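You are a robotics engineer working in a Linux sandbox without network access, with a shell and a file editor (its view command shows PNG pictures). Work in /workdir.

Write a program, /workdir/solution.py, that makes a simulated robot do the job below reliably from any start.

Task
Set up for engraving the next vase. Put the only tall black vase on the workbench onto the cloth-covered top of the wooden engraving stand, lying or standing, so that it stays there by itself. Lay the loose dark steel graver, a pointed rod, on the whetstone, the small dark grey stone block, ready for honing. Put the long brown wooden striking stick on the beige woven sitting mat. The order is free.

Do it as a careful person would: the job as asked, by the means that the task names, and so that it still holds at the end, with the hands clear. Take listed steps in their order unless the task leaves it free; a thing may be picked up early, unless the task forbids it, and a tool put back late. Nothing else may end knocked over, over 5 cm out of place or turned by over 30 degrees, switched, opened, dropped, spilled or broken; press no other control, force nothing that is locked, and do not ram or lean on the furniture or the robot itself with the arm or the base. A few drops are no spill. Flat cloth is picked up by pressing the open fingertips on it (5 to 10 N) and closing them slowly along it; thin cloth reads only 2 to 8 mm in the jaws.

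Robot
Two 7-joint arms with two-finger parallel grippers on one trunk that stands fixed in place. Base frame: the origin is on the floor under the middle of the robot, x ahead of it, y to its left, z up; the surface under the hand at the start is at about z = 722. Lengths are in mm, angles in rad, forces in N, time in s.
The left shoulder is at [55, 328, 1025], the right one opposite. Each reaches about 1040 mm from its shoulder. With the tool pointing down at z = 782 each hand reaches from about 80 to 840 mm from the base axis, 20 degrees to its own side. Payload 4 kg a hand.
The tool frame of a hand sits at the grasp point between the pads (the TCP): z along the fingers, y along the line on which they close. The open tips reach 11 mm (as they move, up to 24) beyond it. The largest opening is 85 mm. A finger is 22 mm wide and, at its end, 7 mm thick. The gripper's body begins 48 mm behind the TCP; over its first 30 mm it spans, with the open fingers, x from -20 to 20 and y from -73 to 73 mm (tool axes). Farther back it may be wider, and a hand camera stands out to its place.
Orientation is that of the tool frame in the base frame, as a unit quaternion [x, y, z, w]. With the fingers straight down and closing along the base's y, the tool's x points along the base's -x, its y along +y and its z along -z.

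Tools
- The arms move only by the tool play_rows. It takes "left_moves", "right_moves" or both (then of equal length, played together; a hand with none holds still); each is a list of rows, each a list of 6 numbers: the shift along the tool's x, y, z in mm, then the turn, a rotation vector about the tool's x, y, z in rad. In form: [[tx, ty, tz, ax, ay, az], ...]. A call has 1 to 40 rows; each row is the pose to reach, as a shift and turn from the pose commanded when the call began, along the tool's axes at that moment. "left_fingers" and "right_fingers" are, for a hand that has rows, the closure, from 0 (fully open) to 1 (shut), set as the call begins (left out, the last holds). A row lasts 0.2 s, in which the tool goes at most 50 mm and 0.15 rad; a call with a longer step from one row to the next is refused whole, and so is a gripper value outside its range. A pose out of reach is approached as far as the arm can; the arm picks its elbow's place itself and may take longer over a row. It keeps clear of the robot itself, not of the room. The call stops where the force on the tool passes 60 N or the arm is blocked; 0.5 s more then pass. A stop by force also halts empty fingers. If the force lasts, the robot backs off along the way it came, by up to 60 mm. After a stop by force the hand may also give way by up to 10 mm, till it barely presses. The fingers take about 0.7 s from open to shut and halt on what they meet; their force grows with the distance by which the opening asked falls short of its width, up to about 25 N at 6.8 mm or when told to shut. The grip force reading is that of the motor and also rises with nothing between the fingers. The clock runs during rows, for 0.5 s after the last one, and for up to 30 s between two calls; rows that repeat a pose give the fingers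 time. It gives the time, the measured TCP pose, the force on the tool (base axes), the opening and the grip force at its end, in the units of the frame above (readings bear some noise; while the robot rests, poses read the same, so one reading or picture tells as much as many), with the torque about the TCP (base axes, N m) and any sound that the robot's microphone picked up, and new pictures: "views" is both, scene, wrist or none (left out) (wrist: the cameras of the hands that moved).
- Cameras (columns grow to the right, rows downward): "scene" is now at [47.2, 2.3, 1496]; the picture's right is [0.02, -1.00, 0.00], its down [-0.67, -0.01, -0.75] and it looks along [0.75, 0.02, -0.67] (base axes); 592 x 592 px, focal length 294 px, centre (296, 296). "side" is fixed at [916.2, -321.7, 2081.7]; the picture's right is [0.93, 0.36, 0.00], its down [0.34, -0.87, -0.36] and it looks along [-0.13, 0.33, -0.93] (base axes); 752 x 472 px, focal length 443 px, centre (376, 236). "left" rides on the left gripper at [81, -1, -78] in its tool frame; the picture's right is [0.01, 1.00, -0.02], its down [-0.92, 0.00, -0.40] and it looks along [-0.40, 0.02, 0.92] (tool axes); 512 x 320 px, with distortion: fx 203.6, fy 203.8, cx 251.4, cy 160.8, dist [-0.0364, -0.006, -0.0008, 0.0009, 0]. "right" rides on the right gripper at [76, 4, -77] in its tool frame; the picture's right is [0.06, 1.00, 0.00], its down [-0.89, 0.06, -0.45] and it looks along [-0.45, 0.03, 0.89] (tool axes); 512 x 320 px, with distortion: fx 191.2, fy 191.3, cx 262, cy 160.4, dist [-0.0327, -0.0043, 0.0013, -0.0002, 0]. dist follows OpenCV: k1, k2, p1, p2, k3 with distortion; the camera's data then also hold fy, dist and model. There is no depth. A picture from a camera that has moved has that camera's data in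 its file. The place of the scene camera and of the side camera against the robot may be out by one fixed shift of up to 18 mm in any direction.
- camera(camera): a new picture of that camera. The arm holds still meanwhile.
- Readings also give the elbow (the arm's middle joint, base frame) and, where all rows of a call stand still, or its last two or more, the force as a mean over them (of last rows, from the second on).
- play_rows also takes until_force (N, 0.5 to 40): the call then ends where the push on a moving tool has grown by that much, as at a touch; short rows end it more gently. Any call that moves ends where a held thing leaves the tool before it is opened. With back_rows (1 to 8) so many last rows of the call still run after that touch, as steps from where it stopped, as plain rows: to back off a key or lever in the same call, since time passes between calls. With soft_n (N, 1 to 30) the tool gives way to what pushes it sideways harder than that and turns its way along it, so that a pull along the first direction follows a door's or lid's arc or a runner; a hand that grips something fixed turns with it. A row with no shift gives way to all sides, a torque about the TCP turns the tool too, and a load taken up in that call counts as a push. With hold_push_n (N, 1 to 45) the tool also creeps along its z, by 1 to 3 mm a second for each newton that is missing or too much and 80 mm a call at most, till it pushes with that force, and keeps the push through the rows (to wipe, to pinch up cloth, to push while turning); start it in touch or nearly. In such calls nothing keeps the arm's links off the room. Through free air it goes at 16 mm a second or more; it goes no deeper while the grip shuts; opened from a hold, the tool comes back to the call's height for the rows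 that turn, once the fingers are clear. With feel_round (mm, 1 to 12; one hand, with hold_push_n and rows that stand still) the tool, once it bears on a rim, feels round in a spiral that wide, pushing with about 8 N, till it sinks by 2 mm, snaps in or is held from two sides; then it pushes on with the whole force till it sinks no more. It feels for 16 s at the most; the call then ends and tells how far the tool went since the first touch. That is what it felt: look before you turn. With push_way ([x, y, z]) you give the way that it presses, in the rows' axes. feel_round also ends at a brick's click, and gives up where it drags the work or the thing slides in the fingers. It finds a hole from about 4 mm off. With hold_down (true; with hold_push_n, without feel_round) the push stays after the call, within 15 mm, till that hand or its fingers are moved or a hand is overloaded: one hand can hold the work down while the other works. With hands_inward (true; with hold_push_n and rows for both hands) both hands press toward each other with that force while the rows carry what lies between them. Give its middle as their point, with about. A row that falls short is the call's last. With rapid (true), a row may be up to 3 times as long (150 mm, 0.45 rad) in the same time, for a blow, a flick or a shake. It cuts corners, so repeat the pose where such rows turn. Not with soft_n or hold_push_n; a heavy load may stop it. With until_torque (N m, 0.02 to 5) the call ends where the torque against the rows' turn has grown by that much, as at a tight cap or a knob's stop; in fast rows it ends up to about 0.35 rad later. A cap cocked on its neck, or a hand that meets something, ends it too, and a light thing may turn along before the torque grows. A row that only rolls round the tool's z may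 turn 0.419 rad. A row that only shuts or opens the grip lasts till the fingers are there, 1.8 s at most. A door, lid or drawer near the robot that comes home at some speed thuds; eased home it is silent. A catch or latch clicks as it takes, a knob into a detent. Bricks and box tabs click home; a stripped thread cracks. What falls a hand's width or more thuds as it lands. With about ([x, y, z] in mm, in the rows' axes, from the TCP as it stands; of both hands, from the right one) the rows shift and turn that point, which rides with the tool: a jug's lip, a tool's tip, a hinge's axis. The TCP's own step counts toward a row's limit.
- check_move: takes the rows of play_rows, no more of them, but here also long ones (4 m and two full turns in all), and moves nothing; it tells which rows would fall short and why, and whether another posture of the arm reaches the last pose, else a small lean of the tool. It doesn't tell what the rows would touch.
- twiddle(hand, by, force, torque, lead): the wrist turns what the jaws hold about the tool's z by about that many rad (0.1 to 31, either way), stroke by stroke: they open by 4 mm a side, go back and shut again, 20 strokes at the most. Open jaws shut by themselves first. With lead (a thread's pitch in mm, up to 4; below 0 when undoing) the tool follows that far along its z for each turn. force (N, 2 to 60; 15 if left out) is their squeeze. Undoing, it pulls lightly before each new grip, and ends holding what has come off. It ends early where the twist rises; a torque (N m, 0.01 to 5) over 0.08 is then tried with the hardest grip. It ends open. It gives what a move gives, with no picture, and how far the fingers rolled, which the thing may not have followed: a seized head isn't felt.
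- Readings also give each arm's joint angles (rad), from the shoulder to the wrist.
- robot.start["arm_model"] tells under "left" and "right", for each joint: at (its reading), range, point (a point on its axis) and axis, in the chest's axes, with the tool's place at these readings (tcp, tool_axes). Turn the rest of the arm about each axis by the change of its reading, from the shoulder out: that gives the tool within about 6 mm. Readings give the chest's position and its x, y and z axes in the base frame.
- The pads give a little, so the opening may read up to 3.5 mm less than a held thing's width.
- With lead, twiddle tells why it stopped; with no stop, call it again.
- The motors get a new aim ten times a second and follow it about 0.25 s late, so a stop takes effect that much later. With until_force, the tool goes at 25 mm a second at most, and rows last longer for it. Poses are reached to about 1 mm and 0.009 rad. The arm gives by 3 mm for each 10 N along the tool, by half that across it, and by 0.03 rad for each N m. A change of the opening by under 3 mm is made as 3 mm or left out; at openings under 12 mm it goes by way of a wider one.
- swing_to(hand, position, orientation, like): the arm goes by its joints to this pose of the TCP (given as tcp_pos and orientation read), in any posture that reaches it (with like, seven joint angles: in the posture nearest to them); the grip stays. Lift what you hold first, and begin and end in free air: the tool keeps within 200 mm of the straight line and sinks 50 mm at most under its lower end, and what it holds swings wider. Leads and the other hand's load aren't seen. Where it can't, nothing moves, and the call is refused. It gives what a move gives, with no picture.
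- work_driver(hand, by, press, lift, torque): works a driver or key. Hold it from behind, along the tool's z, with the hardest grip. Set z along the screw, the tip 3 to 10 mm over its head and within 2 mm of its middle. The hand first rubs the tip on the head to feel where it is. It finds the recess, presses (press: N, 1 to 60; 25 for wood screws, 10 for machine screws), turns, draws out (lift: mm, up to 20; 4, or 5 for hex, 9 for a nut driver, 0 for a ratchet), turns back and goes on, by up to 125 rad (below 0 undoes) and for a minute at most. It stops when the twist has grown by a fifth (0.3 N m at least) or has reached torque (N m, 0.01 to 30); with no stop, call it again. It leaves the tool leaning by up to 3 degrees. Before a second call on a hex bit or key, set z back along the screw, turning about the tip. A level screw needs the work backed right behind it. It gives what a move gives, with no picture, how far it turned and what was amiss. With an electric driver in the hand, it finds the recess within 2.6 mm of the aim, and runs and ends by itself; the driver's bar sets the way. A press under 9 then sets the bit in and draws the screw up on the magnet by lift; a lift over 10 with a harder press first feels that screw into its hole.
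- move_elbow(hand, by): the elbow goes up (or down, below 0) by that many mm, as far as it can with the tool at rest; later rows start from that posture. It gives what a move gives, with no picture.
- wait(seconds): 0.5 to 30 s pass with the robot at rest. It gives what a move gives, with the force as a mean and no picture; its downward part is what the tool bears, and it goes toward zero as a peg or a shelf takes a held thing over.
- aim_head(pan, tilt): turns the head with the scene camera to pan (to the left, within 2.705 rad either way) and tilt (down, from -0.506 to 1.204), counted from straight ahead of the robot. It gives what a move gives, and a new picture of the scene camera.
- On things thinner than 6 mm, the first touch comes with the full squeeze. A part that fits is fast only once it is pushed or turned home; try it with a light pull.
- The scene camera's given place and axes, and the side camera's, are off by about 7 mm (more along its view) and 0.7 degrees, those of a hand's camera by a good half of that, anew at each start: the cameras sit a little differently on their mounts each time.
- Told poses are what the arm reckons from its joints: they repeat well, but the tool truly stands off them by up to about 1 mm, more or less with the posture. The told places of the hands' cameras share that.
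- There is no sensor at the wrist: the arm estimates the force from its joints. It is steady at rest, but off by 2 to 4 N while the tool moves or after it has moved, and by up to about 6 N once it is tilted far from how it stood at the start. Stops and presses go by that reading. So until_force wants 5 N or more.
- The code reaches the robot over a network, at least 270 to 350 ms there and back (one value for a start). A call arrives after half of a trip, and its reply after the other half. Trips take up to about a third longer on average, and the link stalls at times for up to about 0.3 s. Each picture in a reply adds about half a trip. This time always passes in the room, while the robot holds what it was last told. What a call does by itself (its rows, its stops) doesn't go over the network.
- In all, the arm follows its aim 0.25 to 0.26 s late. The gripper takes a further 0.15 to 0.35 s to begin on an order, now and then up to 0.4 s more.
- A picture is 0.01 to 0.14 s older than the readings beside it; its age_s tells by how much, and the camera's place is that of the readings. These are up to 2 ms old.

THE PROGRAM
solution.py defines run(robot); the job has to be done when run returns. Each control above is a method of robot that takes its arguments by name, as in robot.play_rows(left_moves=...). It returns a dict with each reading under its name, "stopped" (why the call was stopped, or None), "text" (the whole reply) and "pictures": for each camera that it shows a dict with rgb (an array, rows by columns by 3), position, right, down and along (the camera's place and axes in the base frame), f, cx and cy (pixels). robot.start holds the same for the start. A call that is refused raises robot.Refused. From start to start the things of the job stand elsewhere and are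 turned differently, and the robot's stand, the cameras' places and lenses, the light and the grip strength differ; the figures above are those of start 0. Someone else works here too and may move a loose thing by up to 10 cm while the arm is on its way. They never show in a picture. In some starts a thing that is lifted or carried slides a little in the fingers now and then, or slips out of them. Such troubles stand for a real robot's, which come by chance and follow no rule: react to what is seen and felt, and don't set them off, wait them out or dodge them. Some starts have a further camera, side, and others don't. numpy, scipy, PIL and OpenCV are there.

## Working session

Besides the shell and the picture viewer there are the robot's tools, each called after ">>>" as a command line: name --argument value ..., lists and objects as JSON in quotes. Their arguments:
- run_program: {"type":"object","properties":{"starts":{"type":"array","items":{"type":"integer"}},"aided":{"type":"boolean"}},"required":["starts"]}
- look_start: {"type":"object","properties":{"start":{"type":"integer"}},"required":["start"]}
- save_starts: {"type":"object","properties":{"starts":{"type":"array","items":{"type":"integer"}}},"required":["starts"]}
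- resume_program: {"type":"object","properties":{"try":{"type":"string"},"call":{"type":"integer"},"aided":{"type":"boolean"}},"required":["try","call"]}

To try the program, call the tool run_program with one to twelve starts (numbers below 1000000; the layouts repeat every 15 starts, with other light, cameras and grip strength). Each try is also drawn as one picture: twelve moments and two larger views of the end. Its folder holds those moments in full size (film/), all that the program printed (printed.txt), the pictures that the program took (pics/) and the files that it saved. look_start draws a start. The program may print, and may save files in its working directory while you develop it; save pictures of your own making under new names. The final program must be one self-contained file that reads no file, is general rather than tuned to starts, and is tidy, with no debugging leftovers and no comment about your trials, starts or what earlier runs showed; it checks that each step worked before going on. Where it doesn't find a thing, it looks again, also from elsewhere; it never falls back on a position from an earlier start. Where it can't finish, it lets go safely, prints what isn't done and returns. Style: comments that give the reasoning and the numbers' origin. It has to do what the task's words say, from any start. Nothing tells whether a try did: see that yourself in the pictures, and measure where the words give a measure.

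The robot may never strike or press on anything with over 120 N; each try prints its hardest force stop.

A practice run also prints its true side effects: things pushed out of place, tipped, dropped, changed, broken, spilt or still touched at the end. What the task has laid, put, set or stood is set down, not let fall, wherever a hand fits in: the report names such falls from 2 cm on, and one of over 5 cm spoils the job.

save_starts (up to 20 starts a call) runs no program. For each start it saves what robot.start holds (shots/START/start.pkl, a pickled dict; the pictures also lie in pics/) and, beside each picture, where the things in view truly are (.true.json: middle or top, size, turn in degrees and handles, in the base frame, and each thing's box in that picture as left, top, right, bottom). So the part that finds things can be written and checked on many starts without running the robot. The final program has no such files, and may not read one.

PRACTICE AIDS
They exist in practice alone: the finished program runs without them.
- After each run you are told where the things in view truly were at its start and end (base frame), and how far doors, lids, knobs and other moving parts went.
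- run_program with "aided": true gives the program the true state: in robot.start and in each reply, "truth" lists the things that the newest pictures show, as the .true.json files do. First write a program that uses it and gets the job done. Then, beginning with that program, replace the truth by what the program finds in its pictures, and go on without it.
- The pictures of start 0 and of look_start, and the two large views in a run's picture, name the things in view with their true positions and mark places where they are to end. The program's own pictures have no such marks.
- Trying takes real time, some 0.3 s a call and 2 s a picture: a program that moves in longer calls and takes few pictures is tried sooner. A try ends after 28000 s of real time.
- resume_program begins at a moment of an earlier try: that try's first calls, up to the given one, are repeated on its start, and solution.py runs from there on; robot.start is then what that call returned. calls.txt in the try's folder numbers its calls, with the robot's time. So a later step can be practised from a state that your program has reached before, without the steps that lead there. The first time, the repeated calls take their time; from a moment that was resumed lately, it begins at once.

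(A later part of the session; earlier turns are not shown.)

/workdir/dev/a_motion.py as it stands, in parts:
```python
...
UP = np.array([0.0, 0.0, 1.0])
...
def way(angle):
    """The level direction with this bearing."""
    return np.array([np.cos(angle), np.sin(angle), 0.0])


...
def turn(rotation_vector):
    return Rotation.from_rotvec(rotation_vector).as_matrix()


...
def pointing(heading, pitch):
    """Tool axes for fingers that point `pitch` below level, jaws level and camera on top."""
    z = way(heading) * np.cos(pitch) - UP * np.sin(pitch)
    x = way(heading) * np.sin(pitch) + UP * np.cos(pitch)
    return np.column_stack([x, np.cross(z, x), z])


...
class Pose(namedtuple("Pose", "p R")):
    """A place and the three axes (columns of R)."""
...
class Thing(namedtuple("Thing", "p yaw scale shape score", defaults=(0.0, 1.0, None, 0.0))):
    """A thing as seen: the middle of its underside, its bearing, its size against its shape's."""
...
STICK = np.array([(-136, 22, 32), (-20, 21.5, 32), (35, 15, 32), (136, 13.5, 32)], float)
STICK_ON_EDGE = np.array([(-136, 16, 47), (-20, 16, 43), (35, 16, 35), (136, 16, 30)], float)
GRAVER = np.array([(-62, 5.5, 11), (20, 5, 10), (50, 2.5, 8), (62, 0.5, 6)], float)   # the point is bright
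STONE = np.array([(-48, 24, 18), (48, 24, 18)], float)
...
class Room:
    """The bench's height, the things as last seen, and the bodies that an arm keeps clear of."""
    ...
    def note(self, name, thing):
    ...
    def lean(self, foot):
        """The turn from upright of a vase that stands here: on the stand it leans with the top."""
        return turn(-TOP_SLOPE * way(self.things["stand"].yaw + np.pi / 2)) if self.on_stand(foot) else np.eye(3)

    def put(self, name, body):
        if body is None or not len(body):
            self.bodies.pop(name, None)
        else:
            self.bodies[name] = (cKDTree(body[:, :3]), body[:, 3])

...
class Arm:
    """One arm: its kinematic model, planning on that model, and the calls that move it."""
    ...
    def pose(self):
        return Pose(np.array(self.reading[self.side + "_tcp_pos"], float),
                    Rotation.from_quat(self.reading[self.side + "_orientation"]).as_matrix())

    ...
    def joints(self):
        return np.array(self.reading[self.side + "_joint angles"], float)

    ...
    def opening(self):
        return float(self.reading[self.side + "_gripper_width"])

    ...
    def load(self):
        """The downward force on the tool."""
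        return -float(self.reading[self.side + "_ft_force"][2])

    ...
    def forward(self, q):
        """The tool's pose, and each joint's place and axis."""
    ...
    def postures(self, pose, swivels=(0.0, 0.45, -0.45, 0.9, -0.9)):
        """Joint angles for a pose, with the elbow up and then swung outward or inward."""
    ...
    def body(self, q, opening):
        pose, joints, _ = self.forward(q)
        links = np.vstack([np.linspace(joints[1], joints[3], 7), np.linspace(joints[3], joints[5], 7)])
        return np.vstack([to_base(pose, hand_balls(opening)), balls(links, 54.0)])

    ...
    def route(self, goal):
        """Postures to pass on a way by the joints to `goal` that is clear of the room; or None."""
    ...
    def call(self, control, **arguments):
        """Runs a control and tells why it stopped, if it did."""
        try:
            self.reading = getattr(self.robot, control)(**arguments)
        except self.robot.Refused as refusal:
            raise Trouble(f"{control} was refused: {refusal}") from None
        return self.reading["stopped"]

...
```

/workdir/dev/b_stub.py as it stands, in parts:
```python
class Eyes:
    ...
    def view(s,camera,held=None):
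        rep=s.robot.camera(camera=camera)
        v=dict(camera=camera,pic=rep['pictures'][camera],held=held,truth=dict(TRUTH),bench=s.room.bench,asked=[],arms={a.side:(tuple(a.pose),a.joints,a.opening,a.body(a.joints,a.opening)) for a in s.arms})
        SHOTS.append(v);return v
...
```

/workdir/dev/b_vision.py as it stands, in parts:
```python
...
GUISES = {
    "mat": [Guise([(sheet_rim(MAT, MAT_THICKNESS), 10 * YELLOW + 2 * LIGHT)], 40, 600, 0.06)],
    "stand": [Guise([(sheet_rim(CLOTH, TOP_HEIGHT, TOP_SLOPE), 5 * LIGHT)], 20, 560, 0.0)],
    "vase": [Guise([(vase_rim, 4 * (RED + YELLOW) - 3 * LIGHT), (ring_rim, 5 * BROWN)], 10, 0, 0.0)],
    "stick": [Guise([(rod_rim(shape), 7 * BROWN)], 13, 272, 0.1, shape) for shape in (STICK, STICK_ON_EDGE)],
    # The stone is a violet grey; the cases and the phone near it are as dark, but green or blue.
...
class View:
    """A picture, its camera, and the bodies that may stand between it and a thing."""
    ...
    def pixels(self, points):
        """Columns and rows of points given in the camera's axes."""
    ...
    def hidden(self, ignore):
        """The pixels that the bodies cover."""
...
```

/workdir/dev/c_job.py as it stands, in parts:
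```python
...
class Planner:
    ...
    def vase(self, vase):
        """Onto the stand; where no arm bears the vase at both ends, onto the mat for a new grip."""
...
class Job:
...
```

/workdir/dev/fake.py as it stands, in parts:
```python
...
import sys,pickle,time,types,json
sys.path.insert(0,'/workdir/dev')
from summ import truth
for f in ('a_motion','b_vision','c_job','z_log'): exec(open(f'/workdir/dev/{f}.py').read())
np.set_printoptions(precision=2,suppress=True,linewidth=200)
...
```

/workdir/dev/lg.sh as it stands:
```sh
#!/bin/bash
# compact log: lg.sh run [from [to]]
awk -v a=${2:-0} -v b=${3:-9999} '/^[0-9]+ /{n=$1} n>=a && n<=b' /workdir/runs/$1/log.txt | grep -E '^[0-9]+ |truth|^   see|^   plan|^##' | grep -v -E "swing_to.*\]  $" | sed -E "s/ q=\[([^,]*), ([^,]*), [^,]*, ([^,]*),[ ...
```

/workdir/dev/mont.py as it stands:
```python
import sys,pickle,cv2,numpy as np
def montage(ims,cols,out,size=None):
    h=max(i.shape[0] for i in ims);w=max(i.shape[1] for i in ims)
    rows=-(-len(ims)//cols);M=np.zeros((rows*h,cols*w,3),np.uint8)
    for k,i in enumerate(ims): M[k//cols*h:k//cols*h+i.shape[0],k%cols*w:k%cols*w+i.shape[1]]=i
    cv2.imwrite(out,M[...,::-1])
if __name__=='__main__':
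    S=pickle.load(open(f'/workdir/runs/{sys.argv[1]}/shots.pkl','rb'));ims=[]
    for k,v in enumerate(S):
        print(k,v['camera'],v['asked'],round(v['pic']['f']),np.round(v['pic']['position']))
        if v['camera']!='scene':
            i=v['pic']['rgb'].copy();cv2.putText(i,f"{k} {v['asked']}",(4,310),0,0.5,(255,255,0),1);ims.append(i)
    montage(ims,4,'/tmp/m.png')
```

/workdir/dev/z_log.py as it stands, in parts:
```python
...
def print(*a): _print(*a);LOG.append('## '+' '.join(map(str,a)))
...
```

>>> run_program --starts '[45,46,50]'

```text
start 45: the program ran to its end; ended at 2428 s after 1216 calls; force stops 0; side effects: none; picture: runs/012_start45/film.png
truly, at the start (base frame, mm): plain vase middle [804.0, -320.0, 925.0], turned -57.0 degrees; engraving stand top [958.0, 222.0, 1060.0], turned -91.0 degrees; graver middle [397.0, 79.0, 728.0], turned -30.0 degrees; whetstone middle [632.0, -315.0, 732.0], turned -45.0 degrees; striking stick middle [1013.0, -28.0, 740.0], turned 148.0 degrees; sitting mat middle [604.0, 154.0, 724.0], its own corners [[487.0, 434.0, 724.0], [466.0, -121.0, 724.0], [727.0, -103.0, 724.0], [740.0, 409.0, 724.0]], 100% lying open; earphone case lid middle [528.0, -356.0, 741.0], turned to 27.9 degrees (shut 0.0, open 100.0); earphone case middle [519.0, -328.0, 735.0], turned -163.0 degrees
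truly, at the end (base frame, mm): plain vase middle [650.0, -29.0, 927.0], turned -10.0 degrees; engraving stand top [958.0, 222.0, 1060.0], turned -91.0 degrees; graver middle [640.0, -324.0, 745.0], turned -44.0 degrees; whetstone middle [632.0, -315.0, 732.0], turned -44.0 degrees; striking stick middle [911.0, -112.0, 740.0], turned -166.0 degrees; sitting mat middle [604.0, 154.0, 724.0], its own corners [[487.0, 434.0, 724.0], [466.0, -121.0, 724.0], [727.0, -103.0, 724.0], [740.0, 409.0, 724.0]], 100% lying open
truly, parts that move: earphone case lid turns from 0 (shut) to 100 (open) degrees: 27.9 at the start, -0 to 27.9 on the way, 27.9 at the end; earphone case lid turns from 0 (shut) to 100 (open) degrees: -0 at the start, -0 to -0 on the way, -0 at the end; earphone case lid turns from 0 (shut) to 100 (open) degrees: 27.9 at the start, 27.9 to 27.9 on the way, 27.9 at the end; dividers leg turns from 2 (shut) to 80 (open) degrees: 52 at the start, 52 to 52 on the way, 52 at the end
Setback: swing_to was refused: it found no way there; nothing moved.
Setback: swing_to was refused: it found no way there; nothing moved.
Setback: swing_to was refused: it found no way there; nothing moved.
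Setback: swing_to was refused: it found no way there; nothing moved.
Setback: swing_to was refused: it found no way there; nothing moved.
Setback: the stick is no longer where it was.
Setback: swing_to was refused: it found no way there; nothing moved.
Setback: swing_to was refused: it found no way there; nothing moved.
Setback: swing_to was refused: it found no way there; nothing moved.
Setback: swing_to was refused: it found no way there; nothing moved.
Setback: swing_to was refused: it found no way there; nothing moved.
Setback: swing_to was refused: it found no way there; nothing moved.
Not done: the vase onto the stand; the stick onto the mat.
cpu 137

start 46: the program ran to its end; ended at 441 s after 183 calls; force stops 0; side effects: none; picture: runs/012_start46/film.png
truly, at the start (base frame, mm): plain vase middle [827.0, -388.0, 931.0], turned -59.0 degrees; engraving stand top [996.0, 149.0, 1066.0], turned -93.0 degrees; graver middle [506.0, -191.0, 734.0], turned -7.0 degrees; whetstone middle [690.0, -398.0, 739.0], turned 77.0 degrees; striking stick middle [964.0, -125.0, 743.0], turned 131.0 degrees; sitting mat middle [641.0, 92.0, 730.0], its own corners [[532.0, 375.0, 730.0], [495.0, -179.0, 730.0], [757.0, -169.0, 730.0], [784.0, 342.0, 730.0]], 100% lying open; earphone case middle [542.0, -388.0, 741.0], turned -165.0 degrees; earphone case lid middle [550.0, -416.0, 747.0], turned to 27.9 degrees (shut 0.0, open 100.0)
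truly, at the end (base frame, mm): plain vase middle [913.0, 201.0, 1263.0], turned 13.0 degrees; engraving stand top [996.0, 149.0, 1066.0], turned -93.0 degrees; graver middle [691.0, -387.0, 752.0], turned 78.0 degrees; whetstone middle [690.0, -398.0, 739.0], turned 77.0 degrees; striking stick middle [622.0, 87.0, 745.0], turned -94.0 degrees; sitting mat middle [641.0, 92.0, 730.0], its own corners [[532.0, 375.0, 730.0], [495.0, -179.0, 730.0], [757.0, -169.0, 730.0], [784.0, 342.0, 730.0]], 100% lying open
truly, parts that move: earphone case lid turns from 0 (shut) to 100 (open) degrees: 27.9 at the start, -0 to 27.9 on the way, 27.9 at the end; earphone case lid turns from 0 (shut) to 100 (open) degrees: -0 at the start, -0 to -0 on the way, -0 at the end; earphone case lid turns from 0 (shut) to 100 (open) degrees: 27.9 at the start, 27.9 to 27.9 on the way, 27.9 at the end; dividers leg turns from 2 (shut) to 80 (open) degrees: 52 at the start, 52 to 52 on the way, 52 at the end; earphone case ring turns from 0 (shut) to 75 (open) degrees: -0.2 at the start, -0.2 to -0.2 on the way, -0.2 at the end; earphone case ring turns from 0 (shut) to 75 (open) degrees: -0.1 at the start, -0.1 to -0.1 on the way, -0.1 at the end; earphone case ring turns from 0 (shut) to 75 (open) degrees: -0.2 at the start, -0.2 to -0.1 on the way, -0.2 at the end; earphone case lid turns from 0 (shut) to 100 (open) degrees: 27.9 at the start, 27.9 to 27.9 on the way, 27.9 at the end
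Vase, stick and graver are in their places.
cpu 21

start 50: the program ran to its end; ended at 583 s after 167 calls; force stops 0; side effects: none; picture: runs/012_start50/film.png
truly, at the start (base frame, mm): plain vase middle [825.0, -655.0, 926.0], turned -58.0 degrees; engraving stand top [989.0, -117.0, 1061.0], turned -92.0 degrees; graver middle [467.0, -517.0, 729.0], turned -91.0 degrees; whetstone middle [706.0, -617.0, 733.0], turned -85.0 degrees; striking stick middle [1023.0, -443.0, 740.0], turned -21.0 degrees; sitting mat middle [634.0, -177.0, 725.0], its own corners [[523.0, 105.0, 725.0], [491.0, -450.0, 725.0], [753.0, -437.0, 725.0], [776.0, 75.0, 725.0]], 100% lying open
truly, at the end (base frame, mm): plain vase middle [905.0, -169.0, 1258.0], turned -25.0 degrees; engraving stand top [989.0, -117.0, 1061.0], turned -92.0 degrees; graver middle [467.0, -517.0, 729.0], turned -91.0 degrees; whetstone middle [706.0, -617.0, 733.0], turned -85.0 degrees; striking stick middle [616.0, -179.0, 742.0], turned -94.0 degrees; sitting mat middle [634.0, -177.0, 725.0], its own corners [[523.0, 105.0, 725.0], [491.0, -450.0, 725.0], [753.0, -437.0, 725.0], [776.0, 75.0, 725.0]], 100% lying open; holding cord middle [871.0, -105.0, 909.0]; engraving stand middle [929.0, -58.0, 899.0], turned -92.0 degrees; earphone case middle [663.0, -499.0, 735.0], turned -98.0 degrees; earphone case lid middle [691.0, -502.0, 736.0], turned to -0.0 degrees (shut 0.0, open 100.0); fringed cloth middle [923.0, -109.0, 1055.0], its own corners [[701.0, -28.0, 1014.0], [723.0, -193.0, 1027.0], [1130.0, -216.0, 1076.0], [1135.0, 27.0, 1073.0]], 100% lying open; foil scrap middle [759.0, -543.0, 724.0], its own corners [[773.0, -521.0, 725.0], [735.0, -554.0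, 725.0], [745.0, -566.0, 723.0], [784.0, -533.0, 724.0]], 100% lying open
truly, parts that move: earphone case lid turns from 0 (shut) to 100 (open) degrees: 27.9 at the start, 27.9 to 27.9 on the way, 27.9 at the end; earphone case lid turns from 0 (shut) to 100 (open) degrees: -0 at the start, -0 to -0 on the way, -0 at the end; earphone case lid turns from 0 (shut) to 100 (open) degrees: 27.9 at the start, -0 to 27.9 on the way, -0 at the end; dividers leg turns from 2 (shut) to 80 (open) degrees: 52 at the start, 52 to 52 on the way, 52 at the end
g_to was refused: it found no way there; nothing moved.
Setback: swing_to was refused: it found no way there; nothing moved.
Setback: swing_to was refused: it found no way there; nothing moved.
Setback: swing_to was refused: it found no way there; nothing moved.
Setback: swing_to was refused: it found no way there; nothing moved.
Setback: swing_to was refused: it found no way there; nothing moved.
Setback: swing_to was refused: it found no way there; nothing moved.
Setback: swing_to was refused: it found no way there; nothing moved.
Setback: swing_to was refused: it found no way there; nothing moved.
Setback: swing_to was refused: it found no way there; nothing moved.
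Setback: swing_to was refused: it found no way there; nothing moved.
Setback: swing_to was refused: it found no way there; nothing moved.
Setback: swing_to was refused: it found no way there; nothing moved.
Setback: swing_to was refused: it found no way there; nothing moved.
Setback: swing_to was refused: it found no way there; nothing moved.
Setback: swing_to was refused: it found no way there; nothing moved.
Setback: swing_to was refused: it found no way there; nothing moved.
Setback: swing_to was refused: it found no way there; nothing moved.
Setback: swing_to was refused: it found no way there; nothing moved.
Setback: swing_to was refused: it found no way there; nothing moved.
Setback: swing_to was refused: it found no way there; nothing moved.
Setback: swing_to was refused: it found no way there; nothing moved.
Setback: swing_to was refused: it found no way there; nothing moved.
Setback: swing_to was refused: it found no way there; nothing moved.
Setback: swing_to was refused: it found no way there; nothing moved.
Setback: swing_to was refused: it found no way there; nothing moved.
Setback: swing_to was refused: it found no way there; nothing moved.
Setback: swing_to was refused: it found no way there; nothing moved.
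Setback: swing_to was refused: it found no way there; nothing moved.
Setback: swing_to was refused: it found no way there; nothing moved.
Setback: swing_to was refused: it found no way there; nothing moved.
Setback: swing_to was refused: it found no way there; nothing moved.
Setback: swing_to was refused: it found no way there; nothing moved.
Setback: swing_to was refused: it found no way there; nothing moved.
Setback: swing_to was refused: it found no way there; nothing moved.
Not done: the vase onto the stand; the stick onto the mat; the graver onto the whetstone.
cpu 232
```

```bash
cd /workdir && dev/lg.sh 012_start50 | head -120 | cut -c1-150; echo; dev/lg.sh 012_start45 | grep -E "see|plan|##" | head -50
```

```text
3 cam scene
   see #0 scene mat all p=[633 -173 724] yaw=-2 k=1.00 s=0.81/0.55
   see #0 scene stand all p=[975 -108 724] yaw=-3 k=1.00 s=0.92/0.55
   see #0 scene vase all p=[823 -640 724] yaw=0 k=1.00 s=0.87/0.55
6 t=23.4 right f1.0 p=[579.6 -250.9 847.6] F=[1.2 -2.6 0.1] w=0.0 el=1.501  
7 t=24.9 right p=[579.1 -251.4 777.3] F=[1.2 0.3 1.3] w=0.0 el=1.553  
8 t=28.2 right {uf6} p=[580.1 -251.6 749.2] F=[0.2 0.3 2.3] w=0.0 el=1.564 TOUCH r12
9 t=31.0 right p=[579.0 -251.3 846.8] F=[1.9 -1.5 -0.4] w=0.0 el=1.506  
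12 cam scene
   see #1 scene mat all p=[632 -172 724] yaw=-2 k=1.00 s=0.79/0.55
14 t=43.7 right f0.0 p=[461.5 -219.5 1006.8] F=[2.3 -3.4 0.0] w=85.1 el=2.18  
15 wait {'seconds': 0.5}
16 cam right
   see #2 right mat 150 p=[634 -176 724] yaw=-2 k=1.02 s=0.75/0.55
18 cam scene
   see #3 scene stand all p=[976 -111 724] yaw=-2 k=1.00 s=0.91/0.55
   see #3 scene vase all p=[824 -643 724] yaw=0 k=1.00 s=0.87/0.55
21 wait {'seconds': 0.5}
22 cam right
   see #4 right stand 150 p=[997 -114 724] yaw=-1 k=1.00 s=0.80/0.55
25 cam scene
   see #5 scene vase all p=[823 -643 724] yaw=0 k=1.00 s=0.87/0.55
26 cam scene
   see #6 scene stand 10 p=[975 -111 724] yaw=-3 k=1.00 s=0.91/0.25
   see #6 scene stand 150 p=[976 -111 724] yaw=-3 k=1.00 s=0.91/1.06
   plan vase ('right' 'carry' [-103.0 -55.0 682.0])
29 wait {'seconds': 0.5}
30 cam right
   see #7 right vase 150 p=[831 -654 724] yaw=0 k=1.00 s=0.77/0.55
   plan vase ('right' 'carry' [-316.0 -196.0 353.0])
35 t=110.9 right {uf8} p=[752.7 -620.7 1073.9] F=[1.5 -2.9 0.2] w=85.1 el=1.892  
36 wait {'seconds': 0.5}
37 cam right
   see #8 right vase 10 p=[829 -656 724] yaw=0 k=1.00 s=0.74/0.25
   see #8 right vase 150 p=[829 -656 724] yaw=0 k=1.00 s=0.74/0.89
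38 t=115.1 right {uf8} p=[788.4 -637.8 1072.4] F=[1.7 -2.6 -0.6] w=85.1 el=1.749  
39 wait {'seconds': 0.5}
40 cam right
   see #9 right vase 10 p=[828 -655 724] yaw=0 k=1.00 s=0.68/0.25
   see #9 right vase 150 p=[828 -655 724] yaw=0 k=1.00 s=0.68/0.83
41 t=119.5 right {uf8} p=[823.6 -652.9 1072.7] F=[2.2 -2.9 -1.8] w=85.1 el=1.606  
42 wait {'seconds': 0.5}
43 cam right
   see #10 right vase 10 p=[826 -655 724] yaw=0 k=1.00 s=0.44/0.25
   see #10 right vase 150 p=[827 -656 724] yaw=0 k=1.00 s=0.44/0.59
44 t=123.5 right f1.0 p=[823.2 -653.3 1073.1] F=[2.9 -2.1 -1.9] w=44.9 el=1.606  
45 t=124.7 right p=[823.2 -653.5 1077.4] F=[2.5 -2.9 -8.9] w=44.9 el=1.604  
46 t=126.9 right p=[825.9 -651.6 1092.5] F=[3.2 -3.5 -8.8] w=44.9 el=1.592  
47 wait {'seconds': 0.5}
48 t=130.6 right p=[826.8 -651.6 1136.6] F=[2.8 -4.5 -8.9] w=44.9 el=1.56  
49 t=135.6 right p=[676.1 -303.3 1136.0] F=[5.6 -2.6 -7.5] w=44.9 el=1.895  
50 t=136.8 right p=[676.2 -302.1 1116.2] F=[3.9 -0.6 -6.5] w=44.9 el=1.913  
51 t=141.3 right {uf9} p=[676.9 -303.0 1074.6] F=[3.3 -1.8 -2.0] w=44.9 el=1.934 TOUCH r18
52 t=143.4 right f0.38 p=[676.9 -302.9 1074.5] F=[4.3 -2.2 -0.1] w=52.5 el=1.934  
53 t=145.0 right f0.0 p=[676.9 -302.9 1074.5] F=[4.1 -2.3 -0.1] w=85.1 el=1.934  
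54 t=148.6 right p=[589.0 -384.5 1077.0] F=[4.5 -0.3 1.3] w=85.1 el=2.032  
58 cam scene
   see #11 scene vase all p=[683 -300 724] yaw=0 k=1.00 s=0.87/0.55
59 cam scene
   see #12 scene stand 10 p=[976 -111 724] yaw=-2 k=1.00 s=0.91/0.25
   see #12 scene stand 150 p=[976 -111 724] yaw=-3 k=1.00 s=0.91/1.06
   plan vase ('right' 'carry' [-103.0 -55.0 682.0])
63 wait {'seconds': 0.5}
64 cam right
   see #13 right vase 150 p=[681 -299 724] yaw=0 k=1.00 s=0.55/0.55
## Setback: a close look does not show the vase.
68 cam scene
   see #14 scene vase all p=[683 -300 724] yaw=0 k=1.00 s=0.78/0.55
69 cam scene
   see #15 scene stand 10 p=[976 -111 724] yaw=-2 k=1.00 s=0.91/0.25
   see #15 scene stand 150 p=[976 -111 724] yaw=-2 k=1.00 s=0.91/1.06
   plan vase ('right' 'carry' [-103.0 -55.0 682.0])
73 wait {'seconds': 0.5}
74 cam right
   see #16 right vase 150 p=[681 -298 724] yaw=0 k=1.00 s=0.54/0.55
## Setback: a close look does not show the vase.
78 cam scene
   see #17 scene vase all p=[683 -301 724] yaw=0 k=1.00 s=0.68/0.55
79 cam scene
   see #18 scene stand 10 p=[975 -111 724] yaw=-3 k=1.00 s=0.91/0.25
   see #18 scene stand 150 p=[975 -111 724] yaw=-3 k=1.00 s=0.91/1.06
   plan vase ('right' 'carry' [-103.0 -55.0 682.0])
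83 wait {'seconds': 0.5}
84 cam right
   see #19 right vase 150 p=[681 -298 724] yaw=0 k=1.00 s=0.55/0.55
   plan vase ('right' 'carry' [-103.0 -55.0 682.0])
85 t=247.8 right {uf8} p=[618.5 -356.4 1074.1] F=[3.3 -1.4 1.0] w=85.1 el=1.997  
86 wait {'seconds': 0.5}
87 cam right
   see #20 right vase 10 p=[681 -299 724] yaw=0 k=1.00 s=0.48/0.25
   see #20 right vase 150 p=[681 -299 724] yaw=0 k=1.00 s=0.48/0.63
88 t=252.1 right {uf8} p=[648.4 -330.2 1073.5] F=[4.3 -2.8 0.9] w=85.1 el=1.96  
89 wait {'seconds': 0.5}
90 cam right
   see #21 right vase 10 p=[683 -298 724] yaw=0 k=1.00 s=0.53/0.25
   see #21 right vase 150 p=[683 -298 724] yaw=0 k=1.00 s=0.53/0.68
91 t=256.6 right {uf8} p=[679.3 -300.4 1073.4] F=[3.2 -1.4 1.8] w=85.1 el=1.911  
92 wait {'seconds': 0.5}
93 cam right
   see #22 right vase 10 p=[667 -296 724] yaw=0 k=1.00 s=0.36/0.25
   see #22 right vase 150 p=[667 -296 724] yaw=0 k=1.00 s=0.36/0.51
94 t=260.3 right f1.0 p=[679.8 -301.5 1073.6] F=[4.1 -0.8 0.6] w=44.6 el=1.904  
95 t=262.2 right p=[679.5 -301.0 1082.8] F=[4.6 -0.8 -7.9] w=44.6 el=1.902  
96 t=263.6 right p=[678.1 -302.0 1088.1] F=[4.8 -2.4 -7.4] w=44.6 el=1.902  
97 wait {'seconds': 0.5}
98 t=270.3 right p=[676.8 -302.3 1464.1] F=[5.9 -0.8 -8.1] w=44.6 el=1.189  
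99 t=274.7 right p=[893.0 -165.6 1464.4] F=[2.2 -3.2 -8.7] w=44.6 el=0.806  
100 t=277.1 right p=[892.2 -167.0 1446.8] F=[2.7 -2.3 -9.2] w=44.6 el=0.885  
101 cam scene
   see #23 scene stand 10 p=[977 -113 724] yaw=-3 k=1.00 s=0.68/0.25
   see #23 scene stand 150 p=[977 -113 724] yaw=-3 k=1.00 s=0.68/0.83
102 t=282.3 right {uf9} p=[892.0 -167.2 1404.1] F=[3.8 -1.4 -3.2] w=44.6 el=1.049 TOUCH r18
103 t=285.0 right f0.39 p=[892.5 -167.6 1400.4] F=[4.9 -4.0 -0.9] w=52.1 el=1.054  
104 t=286.4 right f0.0 p=[892.6 -167.3 1400.7] F=[4.3 -4.1 0.1] w=85.1 el=1.052  
105 t=289.6 right p=[775.7 -188.8 1394.3] F=[5.1 -3.0 0.8] w=85.1 el=1.525  
108 cam scene
   see #24 scene vase all p=[910 -163 1055] yaw=0 k=1.00 s=0.86/0.55
109 cam scene
   see #25 scene mat all p=[634 -176 724] yaw=-2 k=1.00 s=0.81/0.55
   see #25 scene stick all p=[1016 -436 724] yaw=159 k=0.98 s=0.87/0.55

   see #0 scene mat all p=[593 145 724] yaw=-1 k=0.99 s=0.82/0.55
   see #0 scene stand all p=[925 209 724] yaw=-1 k=1.00 s=0.74/0.55
   see #0 scene vase all p=[784 -315 724] yaw=0 k=1.00 s=0.90/0.55
   see #1 scene mat all p=[593 146 723] yaw=-1 k=0.99 s=0.81/0.55
   see #2 left mat 150 p=[604 155 723] yaw=-1 k=1.02 s=0.75/0.55
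   see #3 scene stand all p=[936 218 723] yaw=-2 k=1.00 s=0.74/0.55
   see #3 scene vase all p=[796 -306 723] yaw=0 k=1.00 s=0.89/0.55
   see #4 left stand 150 p=[963 224 723] yaw=-1 k=1.00 s=0.78/0.55
   see #5 scene vase all p=[796 -306 723] yaw=0 k=1.00 s=0.90/0.55
   see #6 scene stand 10 p=[938 217 723] yaw=-1 k=1.00 s=0.75/0.25
   see #6 scene stand 150 p=[937 218 723] yaw=-1 k=1.00 s=0.75/0.90
   plan vase ('right' 'carry' [-308.0 -265.0 353.0])
   see #7 right vase 150 p=[811 -320 723] yaw=0 k=1.00 s=0.77/0.55
   plan vase ('right' 'carry' [-308.0 -265.0 353.0])
   see #8 right vase 10 p=[808 -320 723] yaw=0 k=1.00 s=0.71/0.25
   see #8 right vase 150 p=[808 -320 723] yaw=0 k=1.00 s=0.71/0.86
   see #9 right vase 10 p=[807 -320 723] yaw=0 k=1.00 s=0.60/0.25
   see #9 right vase 150 p=[807 -320 723] yaw=0 k=1.00 s=0.60/0.75
   see #10 right vase 10 p=[807 -319 723] yaw=0 k=1.00 s=0.34/0.25
   see #10 right vase 150 p=[807 -319 723] yaw=0 k=1.00 s=0.34/0.49
   see #11 scene vase all p=[647 -27 723] yaw=0 k=1.00 s=0.83/0.55
   see #12 scene stand 10 p=[937 218 723] yaw=-1 k=1.00 s=0.75/0.25
   see #12 scene stand 150 p=[935 218 723] yaw=-2 k=1.00 s=0.75/0.90
   plan vase ('left' 'carry' [-104.0 50.0 682.0])
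## Setback: swing_to was refused: it found no way there; nothing moved.
   see #13 scene vase all p=[647 -27 723] yaw=0 k=1.00 s=0.83/0.55
   see #14 scene stand 10 p=[935 218 723] yaw=-2 k=1.00 s=0.75/0.25
   see #14 scene stand 150 p=[935 218 723] yaw=-2 k=1.00 s=0.75/0.90
   plan vase ('left' 'carry' [-104.0 50.0 682.0])
## Setback: swing_to was refused: it found no way there; nothing moved.
   see #15 scene vase all p=[647 -27 723] yaw=0 k=1.00 s=0.83/0.55
   see #16 scene stand 10 p=[935 218 723] yaw=-2 k=1.00 s=0.74/0.25
   see #16 scene stand 150 p=[935 218 723] yaw=-2 k=1.00 s=0.74/0.89
   plan vase ('left' 'carry' [-104.0 50.0 682.0])
## Setback: swing_to was refused: it found no way there; nothing moved.
   see #17 scene vase all p=[647 -27 723] yaw=0 k=1.00 s=0.83/0.55
   see #18 scene stand 10 p=[935 218 723] yaw=-2 k=1.00 s=0.75/0.25
   see #18 scene stand 150 p=[935 218 723] yaw=-2 k=1.00 s=0.75/0.90
   plan vase ('left' 'carry' [-104.0 50.0 682.0])
## Setback: swing_to was refused: it found no way there; nothing moved.
   see #19 scene vase all p=[647 -27 723] yaw=0 k=1.00 s=0.83/0.55
   see #20 scene stand 10 p=[935 218 723] yaw=-2 k=1.00 s=0.75/0.25
   see #20 scene stand 150 p=[935 218 723] yaw=-2 k=1.00 s=0.75/0.90
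   plan vase ('left' 'carry' [-104.0 50.0 682.0])
## Setback: swing_to was refused: it found no way there; nothing moved.
   see #21 scene mat all p=[603 153 723] yaw=-1 k=0.99 s=0.81/0.55
   see #21 scene stick all p=[1301 28 723] yaw=-10 k=1.00 edge s=0.46/0.55
   see #22 side stick all p=[994 -27 723] yaw=-32 k=0.94 s=0.86/0.55
   see #23 right stick 150 p=[1015 -26 723] yaw=-32 k=0.94 s=0.77/0.55
   plan stick ('right' 'rake' [-85.0 19.0 50.0])
```

```bash
cd /workdir && grep -n -B14 -m1 "refused" runs/012_start45/log.txt | cut -c1-260; echo;  grep -n -B8 -m1 "refused" runs/012_start50/log.txt | cut -c1-260; sed -n 56,66p runs/012_start45/calls.txt | cut -c1-400; tail -3 runs/012_start50/calls.txt | cut -c1-400
```

```text
69-49 t=119.8 play_rows right {} p=[649.3, -32.6, 1115.8] F=[0.0, -0.1, -3.8] w=44.5 q=[-0.009, 0.572, -0.264, 2.032, 0.709, -1.051, -0.234]  
70-50 t=124.3 play_rows right {'until_force': 9} p=[648.6, -32.5, 1075.4] F=[-1.2, 0.9, 0.1] w=44.5 q=[0.0, 0.672, -0.253, 2.058, 0.684, -1.145, -0.136] stopped in row 18 (right hand): the force on the tool changed by as much as was asked; the commanded pose n
71-51 t=126.1 play_rows right {'right_fingers': 0.3941176470588236} p=[648.6, -32.6, 1075.4] F=[-0.9, 0.9, 2.3] w=51.5 q=[0.002, 0.672, -0.253, 2.058, 0.684, -1.143, -0.136]  
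72-52 t=127.7 play_rows right {'right_fingers': 0.0} p=[648.6, -32.5, 1075.1] F=[-0.9, 0.9, 2.3] w=85.2 q=[0.002, 0.672, -0.253, 2.058, 0.684, -1.143, -0.136]  
73-53 t=131.2 play_rows right {} p=[566.5, -121.1, 1076.1] F=[-0.2, 1.1, 2.9] w=85.2 q=[-0.22, 0.572, -0.206, 2.34, 0.894, -1.332, -0.119]  
74-54 t=136.5 swing_to right {} p=[550.4, -680.2, 1020.5] F=[-0.9, -0.1, -1.3] w=85.2 q=[-0.681, 0.316, -0.091, 1.901, 0.438, 0.136, -0.045]  
75-55 t=141.8 swing_to right {} p=[198.9, -640.2, 1154.8] F=[-1.0, -1.7, -0.8] w=85.2 q=[-1.03, 0.056, 0.136, 1.452, -0.01, 1.63, 0.019]  
76-56 camera {'camera': 'scene'}
77-   see #11 scene vase all p=[647, -27, 723] yaw=0 k=1.00 s=0.83/0.55
78-57 camera {'camera': 'scene'}
79-   see #12 scene stand 10 p=[937, 218, 723] yaw=-1 k=1.00 s=0.75/0.25
80-   see #12 scene stand 150 p=[935, 218, 723] yaw=-2 k=1.00 s=0.75/0.90
81-   plan vase ('left', 'carry', [-104.0, 50.0, 682.0])
82-58 t=148.8 swing_to left {} p=[661.2, 457.8, 1092.6] F=[-0.5, -0.2, -0.9] w=85.2 q=[-0.089, 0.223, 0.143, 1.89, -0.319, 0.087, 0.056]  
83:## Setback: swing_to was refused: it found no way there; nothing moved.

180-125 wait {'seconds': 1.0}
181-126 t=354.0 play_rows right {} p=[933.1, -433.9, 819.1] F=[1.1, -2.2, -4.8] w=45.2 q=[-0.073, 1.169, -0.051, 1.148, -0.831, -0.305, 0.588]  
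182-127 t=358.6 play_rows right {} p=[627.4, -440.0, 816.2] F=[2.0, -4.2, -3.5] w=45.2 q=[0.161, 0.935, -0.117, 1.953, -1.295, -1.038, 0.182]  
183-128 t=362.6 play_rows right {} p=[613.0, -190.9, 820.3] F=[0.9, -2.3, -2.5] w=45.2 q=[0.557, 1.312, -0.251, 0.798, -2.142, -1.812, 0.597]  
184-129 t=367.9 play_rows right {'until_force': 7} p=[613.1, -189.5, 761.8] F=[1.0, -3.2, -0.7] w=45.2 q=[0.562, 1.424, -0.251, 0.738, -2.133, -1.777, 0.564] stopped in row 22 (right hand): the force on the tool changed by as much as was asked; the commanded p
185-130 t=370.1 play_rows right {'right_fingers': 0.38588235294117645} p=[613.3, -189.6, 761.6] F=[1.2, -1.6, 0.6] w=52.5 q=[0.562, 1.422, -0.251, 0.74, -2.133, -1.773, 0.564]  
186-131 t=371.7 play_rows right {'right_fingers': 0.0} p=[613.3, -189.5, 761.7] F=[1.0, -1.6, -0.1] w=85.1 q=[0.562, 1.422, -0.251, 0.74, -2.133, -1.773, 0.564]  
187-132 t=374.3 play_rows right {} p=[610.7, -146.6, 834.0] F=[0.5, -2.7, 0.6] w=85.1 q=[0.634, 1.386, -0.253, 0.579, -2.122, -1.937, 0.684]  
188:## Setback: swing_to was refused: it found no way there; nothing moved.
56 142.1 s camera
57 142.7 s camera
58 148.8 s swing_to
59 154.6 s swing_to
60 155.0 s camera
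61 155.6 s camera
62 161.6 s swing_to
63 167.4 s swing_to
64 167.7 s camera
65 168.3 s camera
66 174.4 s swing_to
130 370.1 s play_rows
131 371.7 s play_rows
132 374.3 s play_rows
```

```bash
cd /workdir && cat > dev/re.py.tmp <<'E'
# rebuild a Job from a logged shot
import sys,glob,pickle,time,types,os
sys.path.insert(0,'/workdir/dev')
for f in ('a_motion','b_vision','c_job'): exec(compile(open(f'/workdir/dev/{f}.py').read(),f,'exec'))
from mont import montage
np.set_printoptions(precision=2,suppress=True,linewidth=200)
ST=pickle.load(open('/workdir/shots/0/start.pkl','rb'))
def shots(r): return pickle.load(open(glob.glob(f'/workdir/runs/*{r}/shots.pkl')[-1] if '/' not in r else r+'/shots.pkl','rb'))
def th(t):
    if t is None: return None
    t=Thing(*t)
    if t.shape is not None: t=t._replace(shape=[s for s in(STICK,STICK_ON_EDGE,GRAVER,STONE) if s.shape==t.shape.shape and np.allclose(s,t.shape,atol=2.5)][0])
    return t
def setq(a,q,op=85.1):
    p=a.forward(np.array(q))[0];a.reading=dict(a.reading);a.reading.update({a.side+'_joint angles':q,a.side+'_tcp_pos':p.p,a.side+'_orientation':Rotation.from_matrix(p.R).as_quat(),a.side+'_gripper_width':op})
def job(v):
    J=Job(types.SimpleNamespace(start=ST));J.room.bench=v['bench']
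    for n in sorted(v['things'],key=lambda n:n!='stand'): J.room.note(n,th(v['things'][n]))
    for a in J.arms:
        h=1.15*a.outward;q=next(a.postures(Pose(a.shoulder+way(h)*340+UP*130,pointing(h,np.pi/2))));J.room.put(a.side,a.body(q,85))
        setq(a,*v['arms'][a.side][1:3])
    return J
def view_of(v):
    V=View(v['pic'],dict(v['bodies']));V.eye=v['eye'].copy();return V
def draw(view,room,name,t,im,k,col):
    g=[g for g in GUISES[name] if g.shape is t.shape][0]
    R=(room.lean(t.p) if name=='vase' else np.eye(3))@turn(UP*t.yaw)
    for rim,_ in g.cues:
        P=rim(np.float32((view.eye-t.p)@R/t.scale)[None])[0][0]*t.scale@R.T+t.p
        for u,w in zip(*view.pixels((P-view.eye)@view.axes.T)): cv2.circle(im,(int((u+.5)*k),int((w+.5)*k)),1,col,-1)
def show(v,label='',k=1,finds=None):
    V=view_of(v);J=job(v);rgb=v['pic']['rgb'].copy();finds=finds or [(f[0],th(f[-1])) for f in v['finds']]
    n=finds[0][0];h=V.hidden((n,'stand','stick','stone') if n in('vase','stand') else (n,));rgb[h,2]=np.minimum(rgb[h,2],215)+40
    im=cv2.resize(rgb,None,fx=k,fy=k,interpolation=cv2.INTER_CUBIC)
    for i,(n,t) in enumerate(finds): draw(V,J.room,n,t,im,k,[(255,0,0),(0,255,0),(255,255,0)][i%3])
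    cv2.putText(im,label+' '+' '.join('%.2f'%t.score for n,t in finds),(3,im.shape[0]-6),0,.5,(255,255,0));return im
if __name__=='__main__':  # run:k,k,k ...
    ims=[]
    for a in sys.argv[1:]:
        r,ks=a.split(':');S=shots(r)
        ims+=[show(S[int(k)],f'{r} #{k}',float(os.environ.get('K',1))) for k in ks.split(',')]
    montage(ims,min(len(ims),int(os.environ.get('C',3))),'/tmp/m.png')
E
mv dev/re.py.tmp dev/rb.py; cd dev; cat > t8.py <<'E'
from rb import *
J=job(shots('012_start45')[12]);p=J.planner.vase(J.things['vase']);print(p.posture,p.legs[0].pose.p,p.arm.route(p.posture),p.arm.limits.T)
print(p.arm.forward(p.posture)[1])
S=shots('012_start50');J=job(S[-1]);a=J.arms[0];setq(a,[0.634, 1.386, -0.253, 0.579, -2.122, -1.937, 0.684]);J.room.note('stick',J.things['stick']._replace(p=np.array([616,-179,724.]),yaw=np.radians(86)))
h=1.15*a.outward;pose=Pose(a.shoulder+way(h)*340+UP*130,pointing(h,np.pi/2));q=next(q for q in a.postures(pose) if a.route(q));r=a.route(q);print(r)
for x in np.linspace(a.joints,r[0],9): print(x,a.forward(x)[0].p)
E
OMP_NUM_THREADS=1 timeout 200 python3 t8.py; timeout 100 python3 rb.py 012_start50:13,20,22 012_start45:10,9,7
```

```text
[ 1.03  0.58  0.    2.29 -0.85 -1.39  0.2 ] [ 524.56   -2.93 1073.1 ] [array([ 0.89,  0.39,  0.2 ,  2.33, -0.8 , -1.46,  0.27]), array([ 1.03,  0.58,  0.  ,  2.29, -0.85, -1.39,  0.2 ])] [[-3.05 -2.2  -3.05  0.03 -3.05 -2.04 -3.05]
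 [ 3.05  2.2   3.05  2.53  3.05  2.04  3.05]]
[[  60.    330.    896.6 ]
 [  64.64  332.78 1025.  ]
 [ 129.47  236.24 1200.44]
 [ 183.45  133.14 1375.84]
 [ 206.52   82.22 1174.98]
 [ 221.08   57.82 1072.95]
 [ 385.3    24.84 1073.03]]
[array([ 0.84,  1.25,  0.61,  1.74, -2.18, -1.31,  0.71]), array([-1.15,  0.06,  0.  ,  1.45, -0.  ,  1.63,  0.  ])]
[ 0.63  1.39 -0.25  0.58 -2.12 -1.94  0.68] [ 611.1  -146.27  834.84]
[ 0.66  1.37 -0.14  0.72 -2.13 -1.86  0.69] [ 612.65 -166.52  829.65]
[ 0.69  1.35 -0.04  0.87 -2.14 -1.78  0.69] [ 612.12 -192.88  828.14]
[ 0.71  1.33  0.07  1.01 -2.14 -1.7   0.69] [ 608.92 -224.93  831.34]
[ 0.74  1.32  0.18  1.16 -2.15 -1.62  0.7 ] [ 602.23 -261.85  840.05]
[ 0.77  1.3   0.29  1.3  -2.16 -1.55  0.7 ] [ 591.04 -302.48  854.74]
[ 0.79  1.28  0.4   1.45 -2.16 -1.47  0.71] [ 574.2  -345.33  875.42]
[ 0.82  1.27  0.51  1.59 -2.17 -1.39  0.71] [ 550.56 -388.68  901.57]
[ 0.84  1.25  0.61  1.74 -2.18 -1.31  0.71] [ 519.1  -430.68  932.08]
```

View /tmp/m.png

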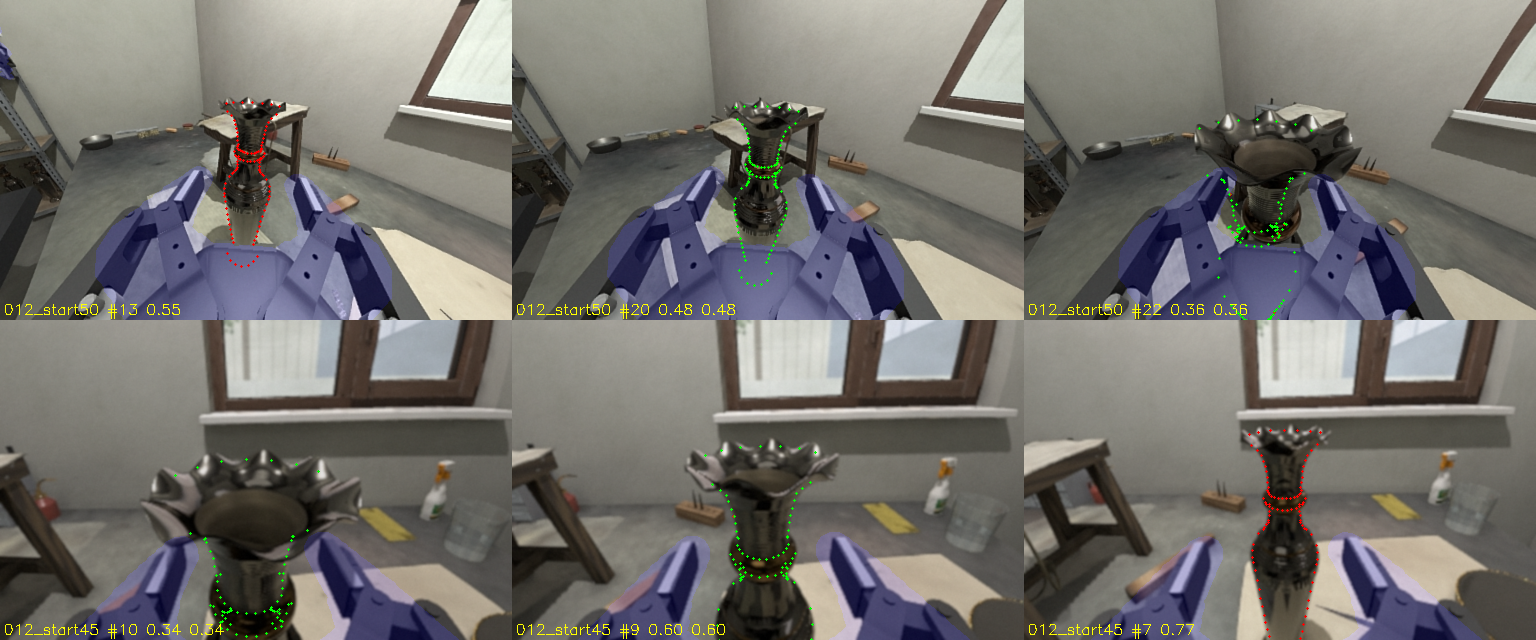

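```bash
cd /workdir && cat > dev/ex5.py <<'E'


import pickle
def run(robot):
    st=pickle.load(open('/workdir/shots/0/start.pkl','rb')) if 'arm_model' not in robot.start else robot.start
    robot.start['arm_model']=st['arm_model']
    room=Room();side='right' if robot.start['t']>300 else 'left';a=Arm(robot,side,room)
    np.set_printoptions(precision=2,suppress=True,linewidth=200)
    def go(q):
        pose=a.forward(q)[0]
        try:
            a.call("swing_to", hand=a.side, position=pose.p.tolist(), like=q.tolist(), orientation=Rotation.from_matrix(pose.R).as_quat().tolist());print('ok',q,a.joints,pose.p.round());return True
        except Trouble as e: print('NO',q,pose.p.round(),e);return False
    R=[[ 0.84,  1.25,  0.61,  1.74, -2.18, -1.31,  0.71],[-1.15,  0.06,  0.  ,  1.45, -0.  ,  1.63,  0.  ]] if side=='right' else [[ 0.89,  0.39,  0.2 ,  2.33, -0.8 , -1.46,  0.27],[ 1.03,  0.58,  0.  ,  2.29, -0.85, -1.39,  0.2 ]]
    for g in R:
        for q in np.linspace(a.joints,g,7)[1:]: go(q)
E
cat dev/a_motion.py dev/ex5.py > solution.py
```

```text
(no output)
```

>>> resume_program --try "012_start50" --call 132

```text
start 50: the program ran to its end; ended at 398 s after 12 calls; force stops 0; side effects: none; picture: runs/013_start50/film.png
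truly, at the start (base frame, mm): plain vase middle [825.0, -655.0, 926.0], turned -58.0 degrees; engraving stand top [989.0, -117.0, 1061.0], turned -92.0 degrees; graver middle [467.0, -517.0, 729.0], turned -91.0 degrees; whetstone middle [706.0, -617.0, 733.0], turned -85.0 degrees; striking stick middle [1023.0, -443.0, 740.0], turned -21.0 degrees; sitting mat middle [634.0, -177.0, 725.0], its own corners [[523.0, 105.0, 725.0], [491.0, -450.0, 725.0], [753.0, -437.0, 725.0], [776.0, 75.0, 725.0]], 100% lying open
truly, at the end (base frame, mm): plain vase middle [905.0, -169.0, 1258.0], turned -25.0 degrees; engraving stand top [989.0, -117.0, 1061.0], turned -92.0 degrees; graver middle [467.0, -517.0, 729.0], turned -91.0 degrees; whetstone middle [706.0, -617.0, 733.0], turned -85.0 degrees; striking stick middle [616.0, -179.0, 742.0], turned -94.0 degrees; sitting mat middle [634.0, -177.0, 725.0], its own corners [[523.0, 105.0, 725.0], [491.0, -450.0, 725.0], [753.0, -437.0, 725.0], [776.0, 75.0, 725.0]], 100% lying open
truly, parts that move: earphone case lid turns from 0 (shut) to 100 (open) degrees: 27.9 at the start, 27.9 to 27.9 on the way, 27.9 at the end; earphone case lid turns from 0 (shut) to 100 (open) degrees: -0 at the start, -0 to -0 on the way, -0 at the end; earphone case lid turns from 0 (shut) to 100 (open) degrees: 27.9 at the start, -0 to 27.9 on the way, 27.9 at the end; dividers leg turns from 2 (shut) to 80 (open) degrees: 52 at the start, 52 to 52 on the way, 52 at the end
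ok [ 0.67  1.36 -0.11  0.77 -2.13 -1.83  0.69] [ 0.66  1.36 -0.14  0.77 -2.11 -1.84  0.69] [ 612. -175.  828.]
ok [ 0.7   1.34  0.03  0.97 -2.14 -1.73  0.69] [ 0.69  1.34  0.01  0.96 -2.12 -1.74  0.68] [ 610. -215.  829.]
ok [ 0.74  1.32  0.18  1.16 -2.15 -1.62  0.7 ] [ 0.72  1.32  0.15  1.16 -2.13 -1.64  0.69] [ 601. -263.  839.]
ok [ 0.77  1.3   0.32  1.35 -2.16 -1.52  0.7 ] [ 0.76  1.29  0.29  1.36 -2.14 -1.54  0.69] [ 585. -319.  859.]
ok [ 0.81  1.27  0.47  1.55 -2.17 -1.41  0.71] [ 0.79  1.26  0.44  1.55 -2.15 -1.43  0.69] [ 557. -377.  891.]
ok [ 0.84  1.25  0.61  1.74 -2.18 -1.31  0.71] [ 0.82  1.24  0.58  1.74 -2.16 -1.33  0.69] [ 516. -433.  930.]
ok [ 0.49  1.04  0.48  1.69 -1.8  -0.84  0.58] [ 0.49  1.04  0.48  1.69 -1.8  -0.84  0.58] [ 657. -504.  873.]
ok [ 0.16  0.84  0.39  1.64 -1.44 -0.34  0.46] [ 0.18  0.85  0.41  1.64 -1.44 -0.34  0.45] [ 746. -544.  891.]
ok [-0.16  0.65  0.29  1.6  -1.08  0.15  0.35] [-0.16  0.65  0.3   1.59 -1.07  0.15  0.33] [ 745. -583.  963.]
ok [-0.49  0.45  0.19  1.55 -0.72  0.64  0.23] [-0.5   0.45  0.18  1.55 -0.71  0.64  0.22] [ 640. -627. 1036.]
ok [-0.82  0.26  0.1   1.5  -0.36  1.14  0.12] [-0.81  0.26  0.11  1.5  -0.36  1.14  0.11] [ 444. -661. 1090.]
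ok [-1.15  0.06  0.    1.45 -0.    1.63  0.  ] [-1.08  0.06  0.08  1.46 -0.01  1.62  0.01] [ 200. -639. 1154.]
```

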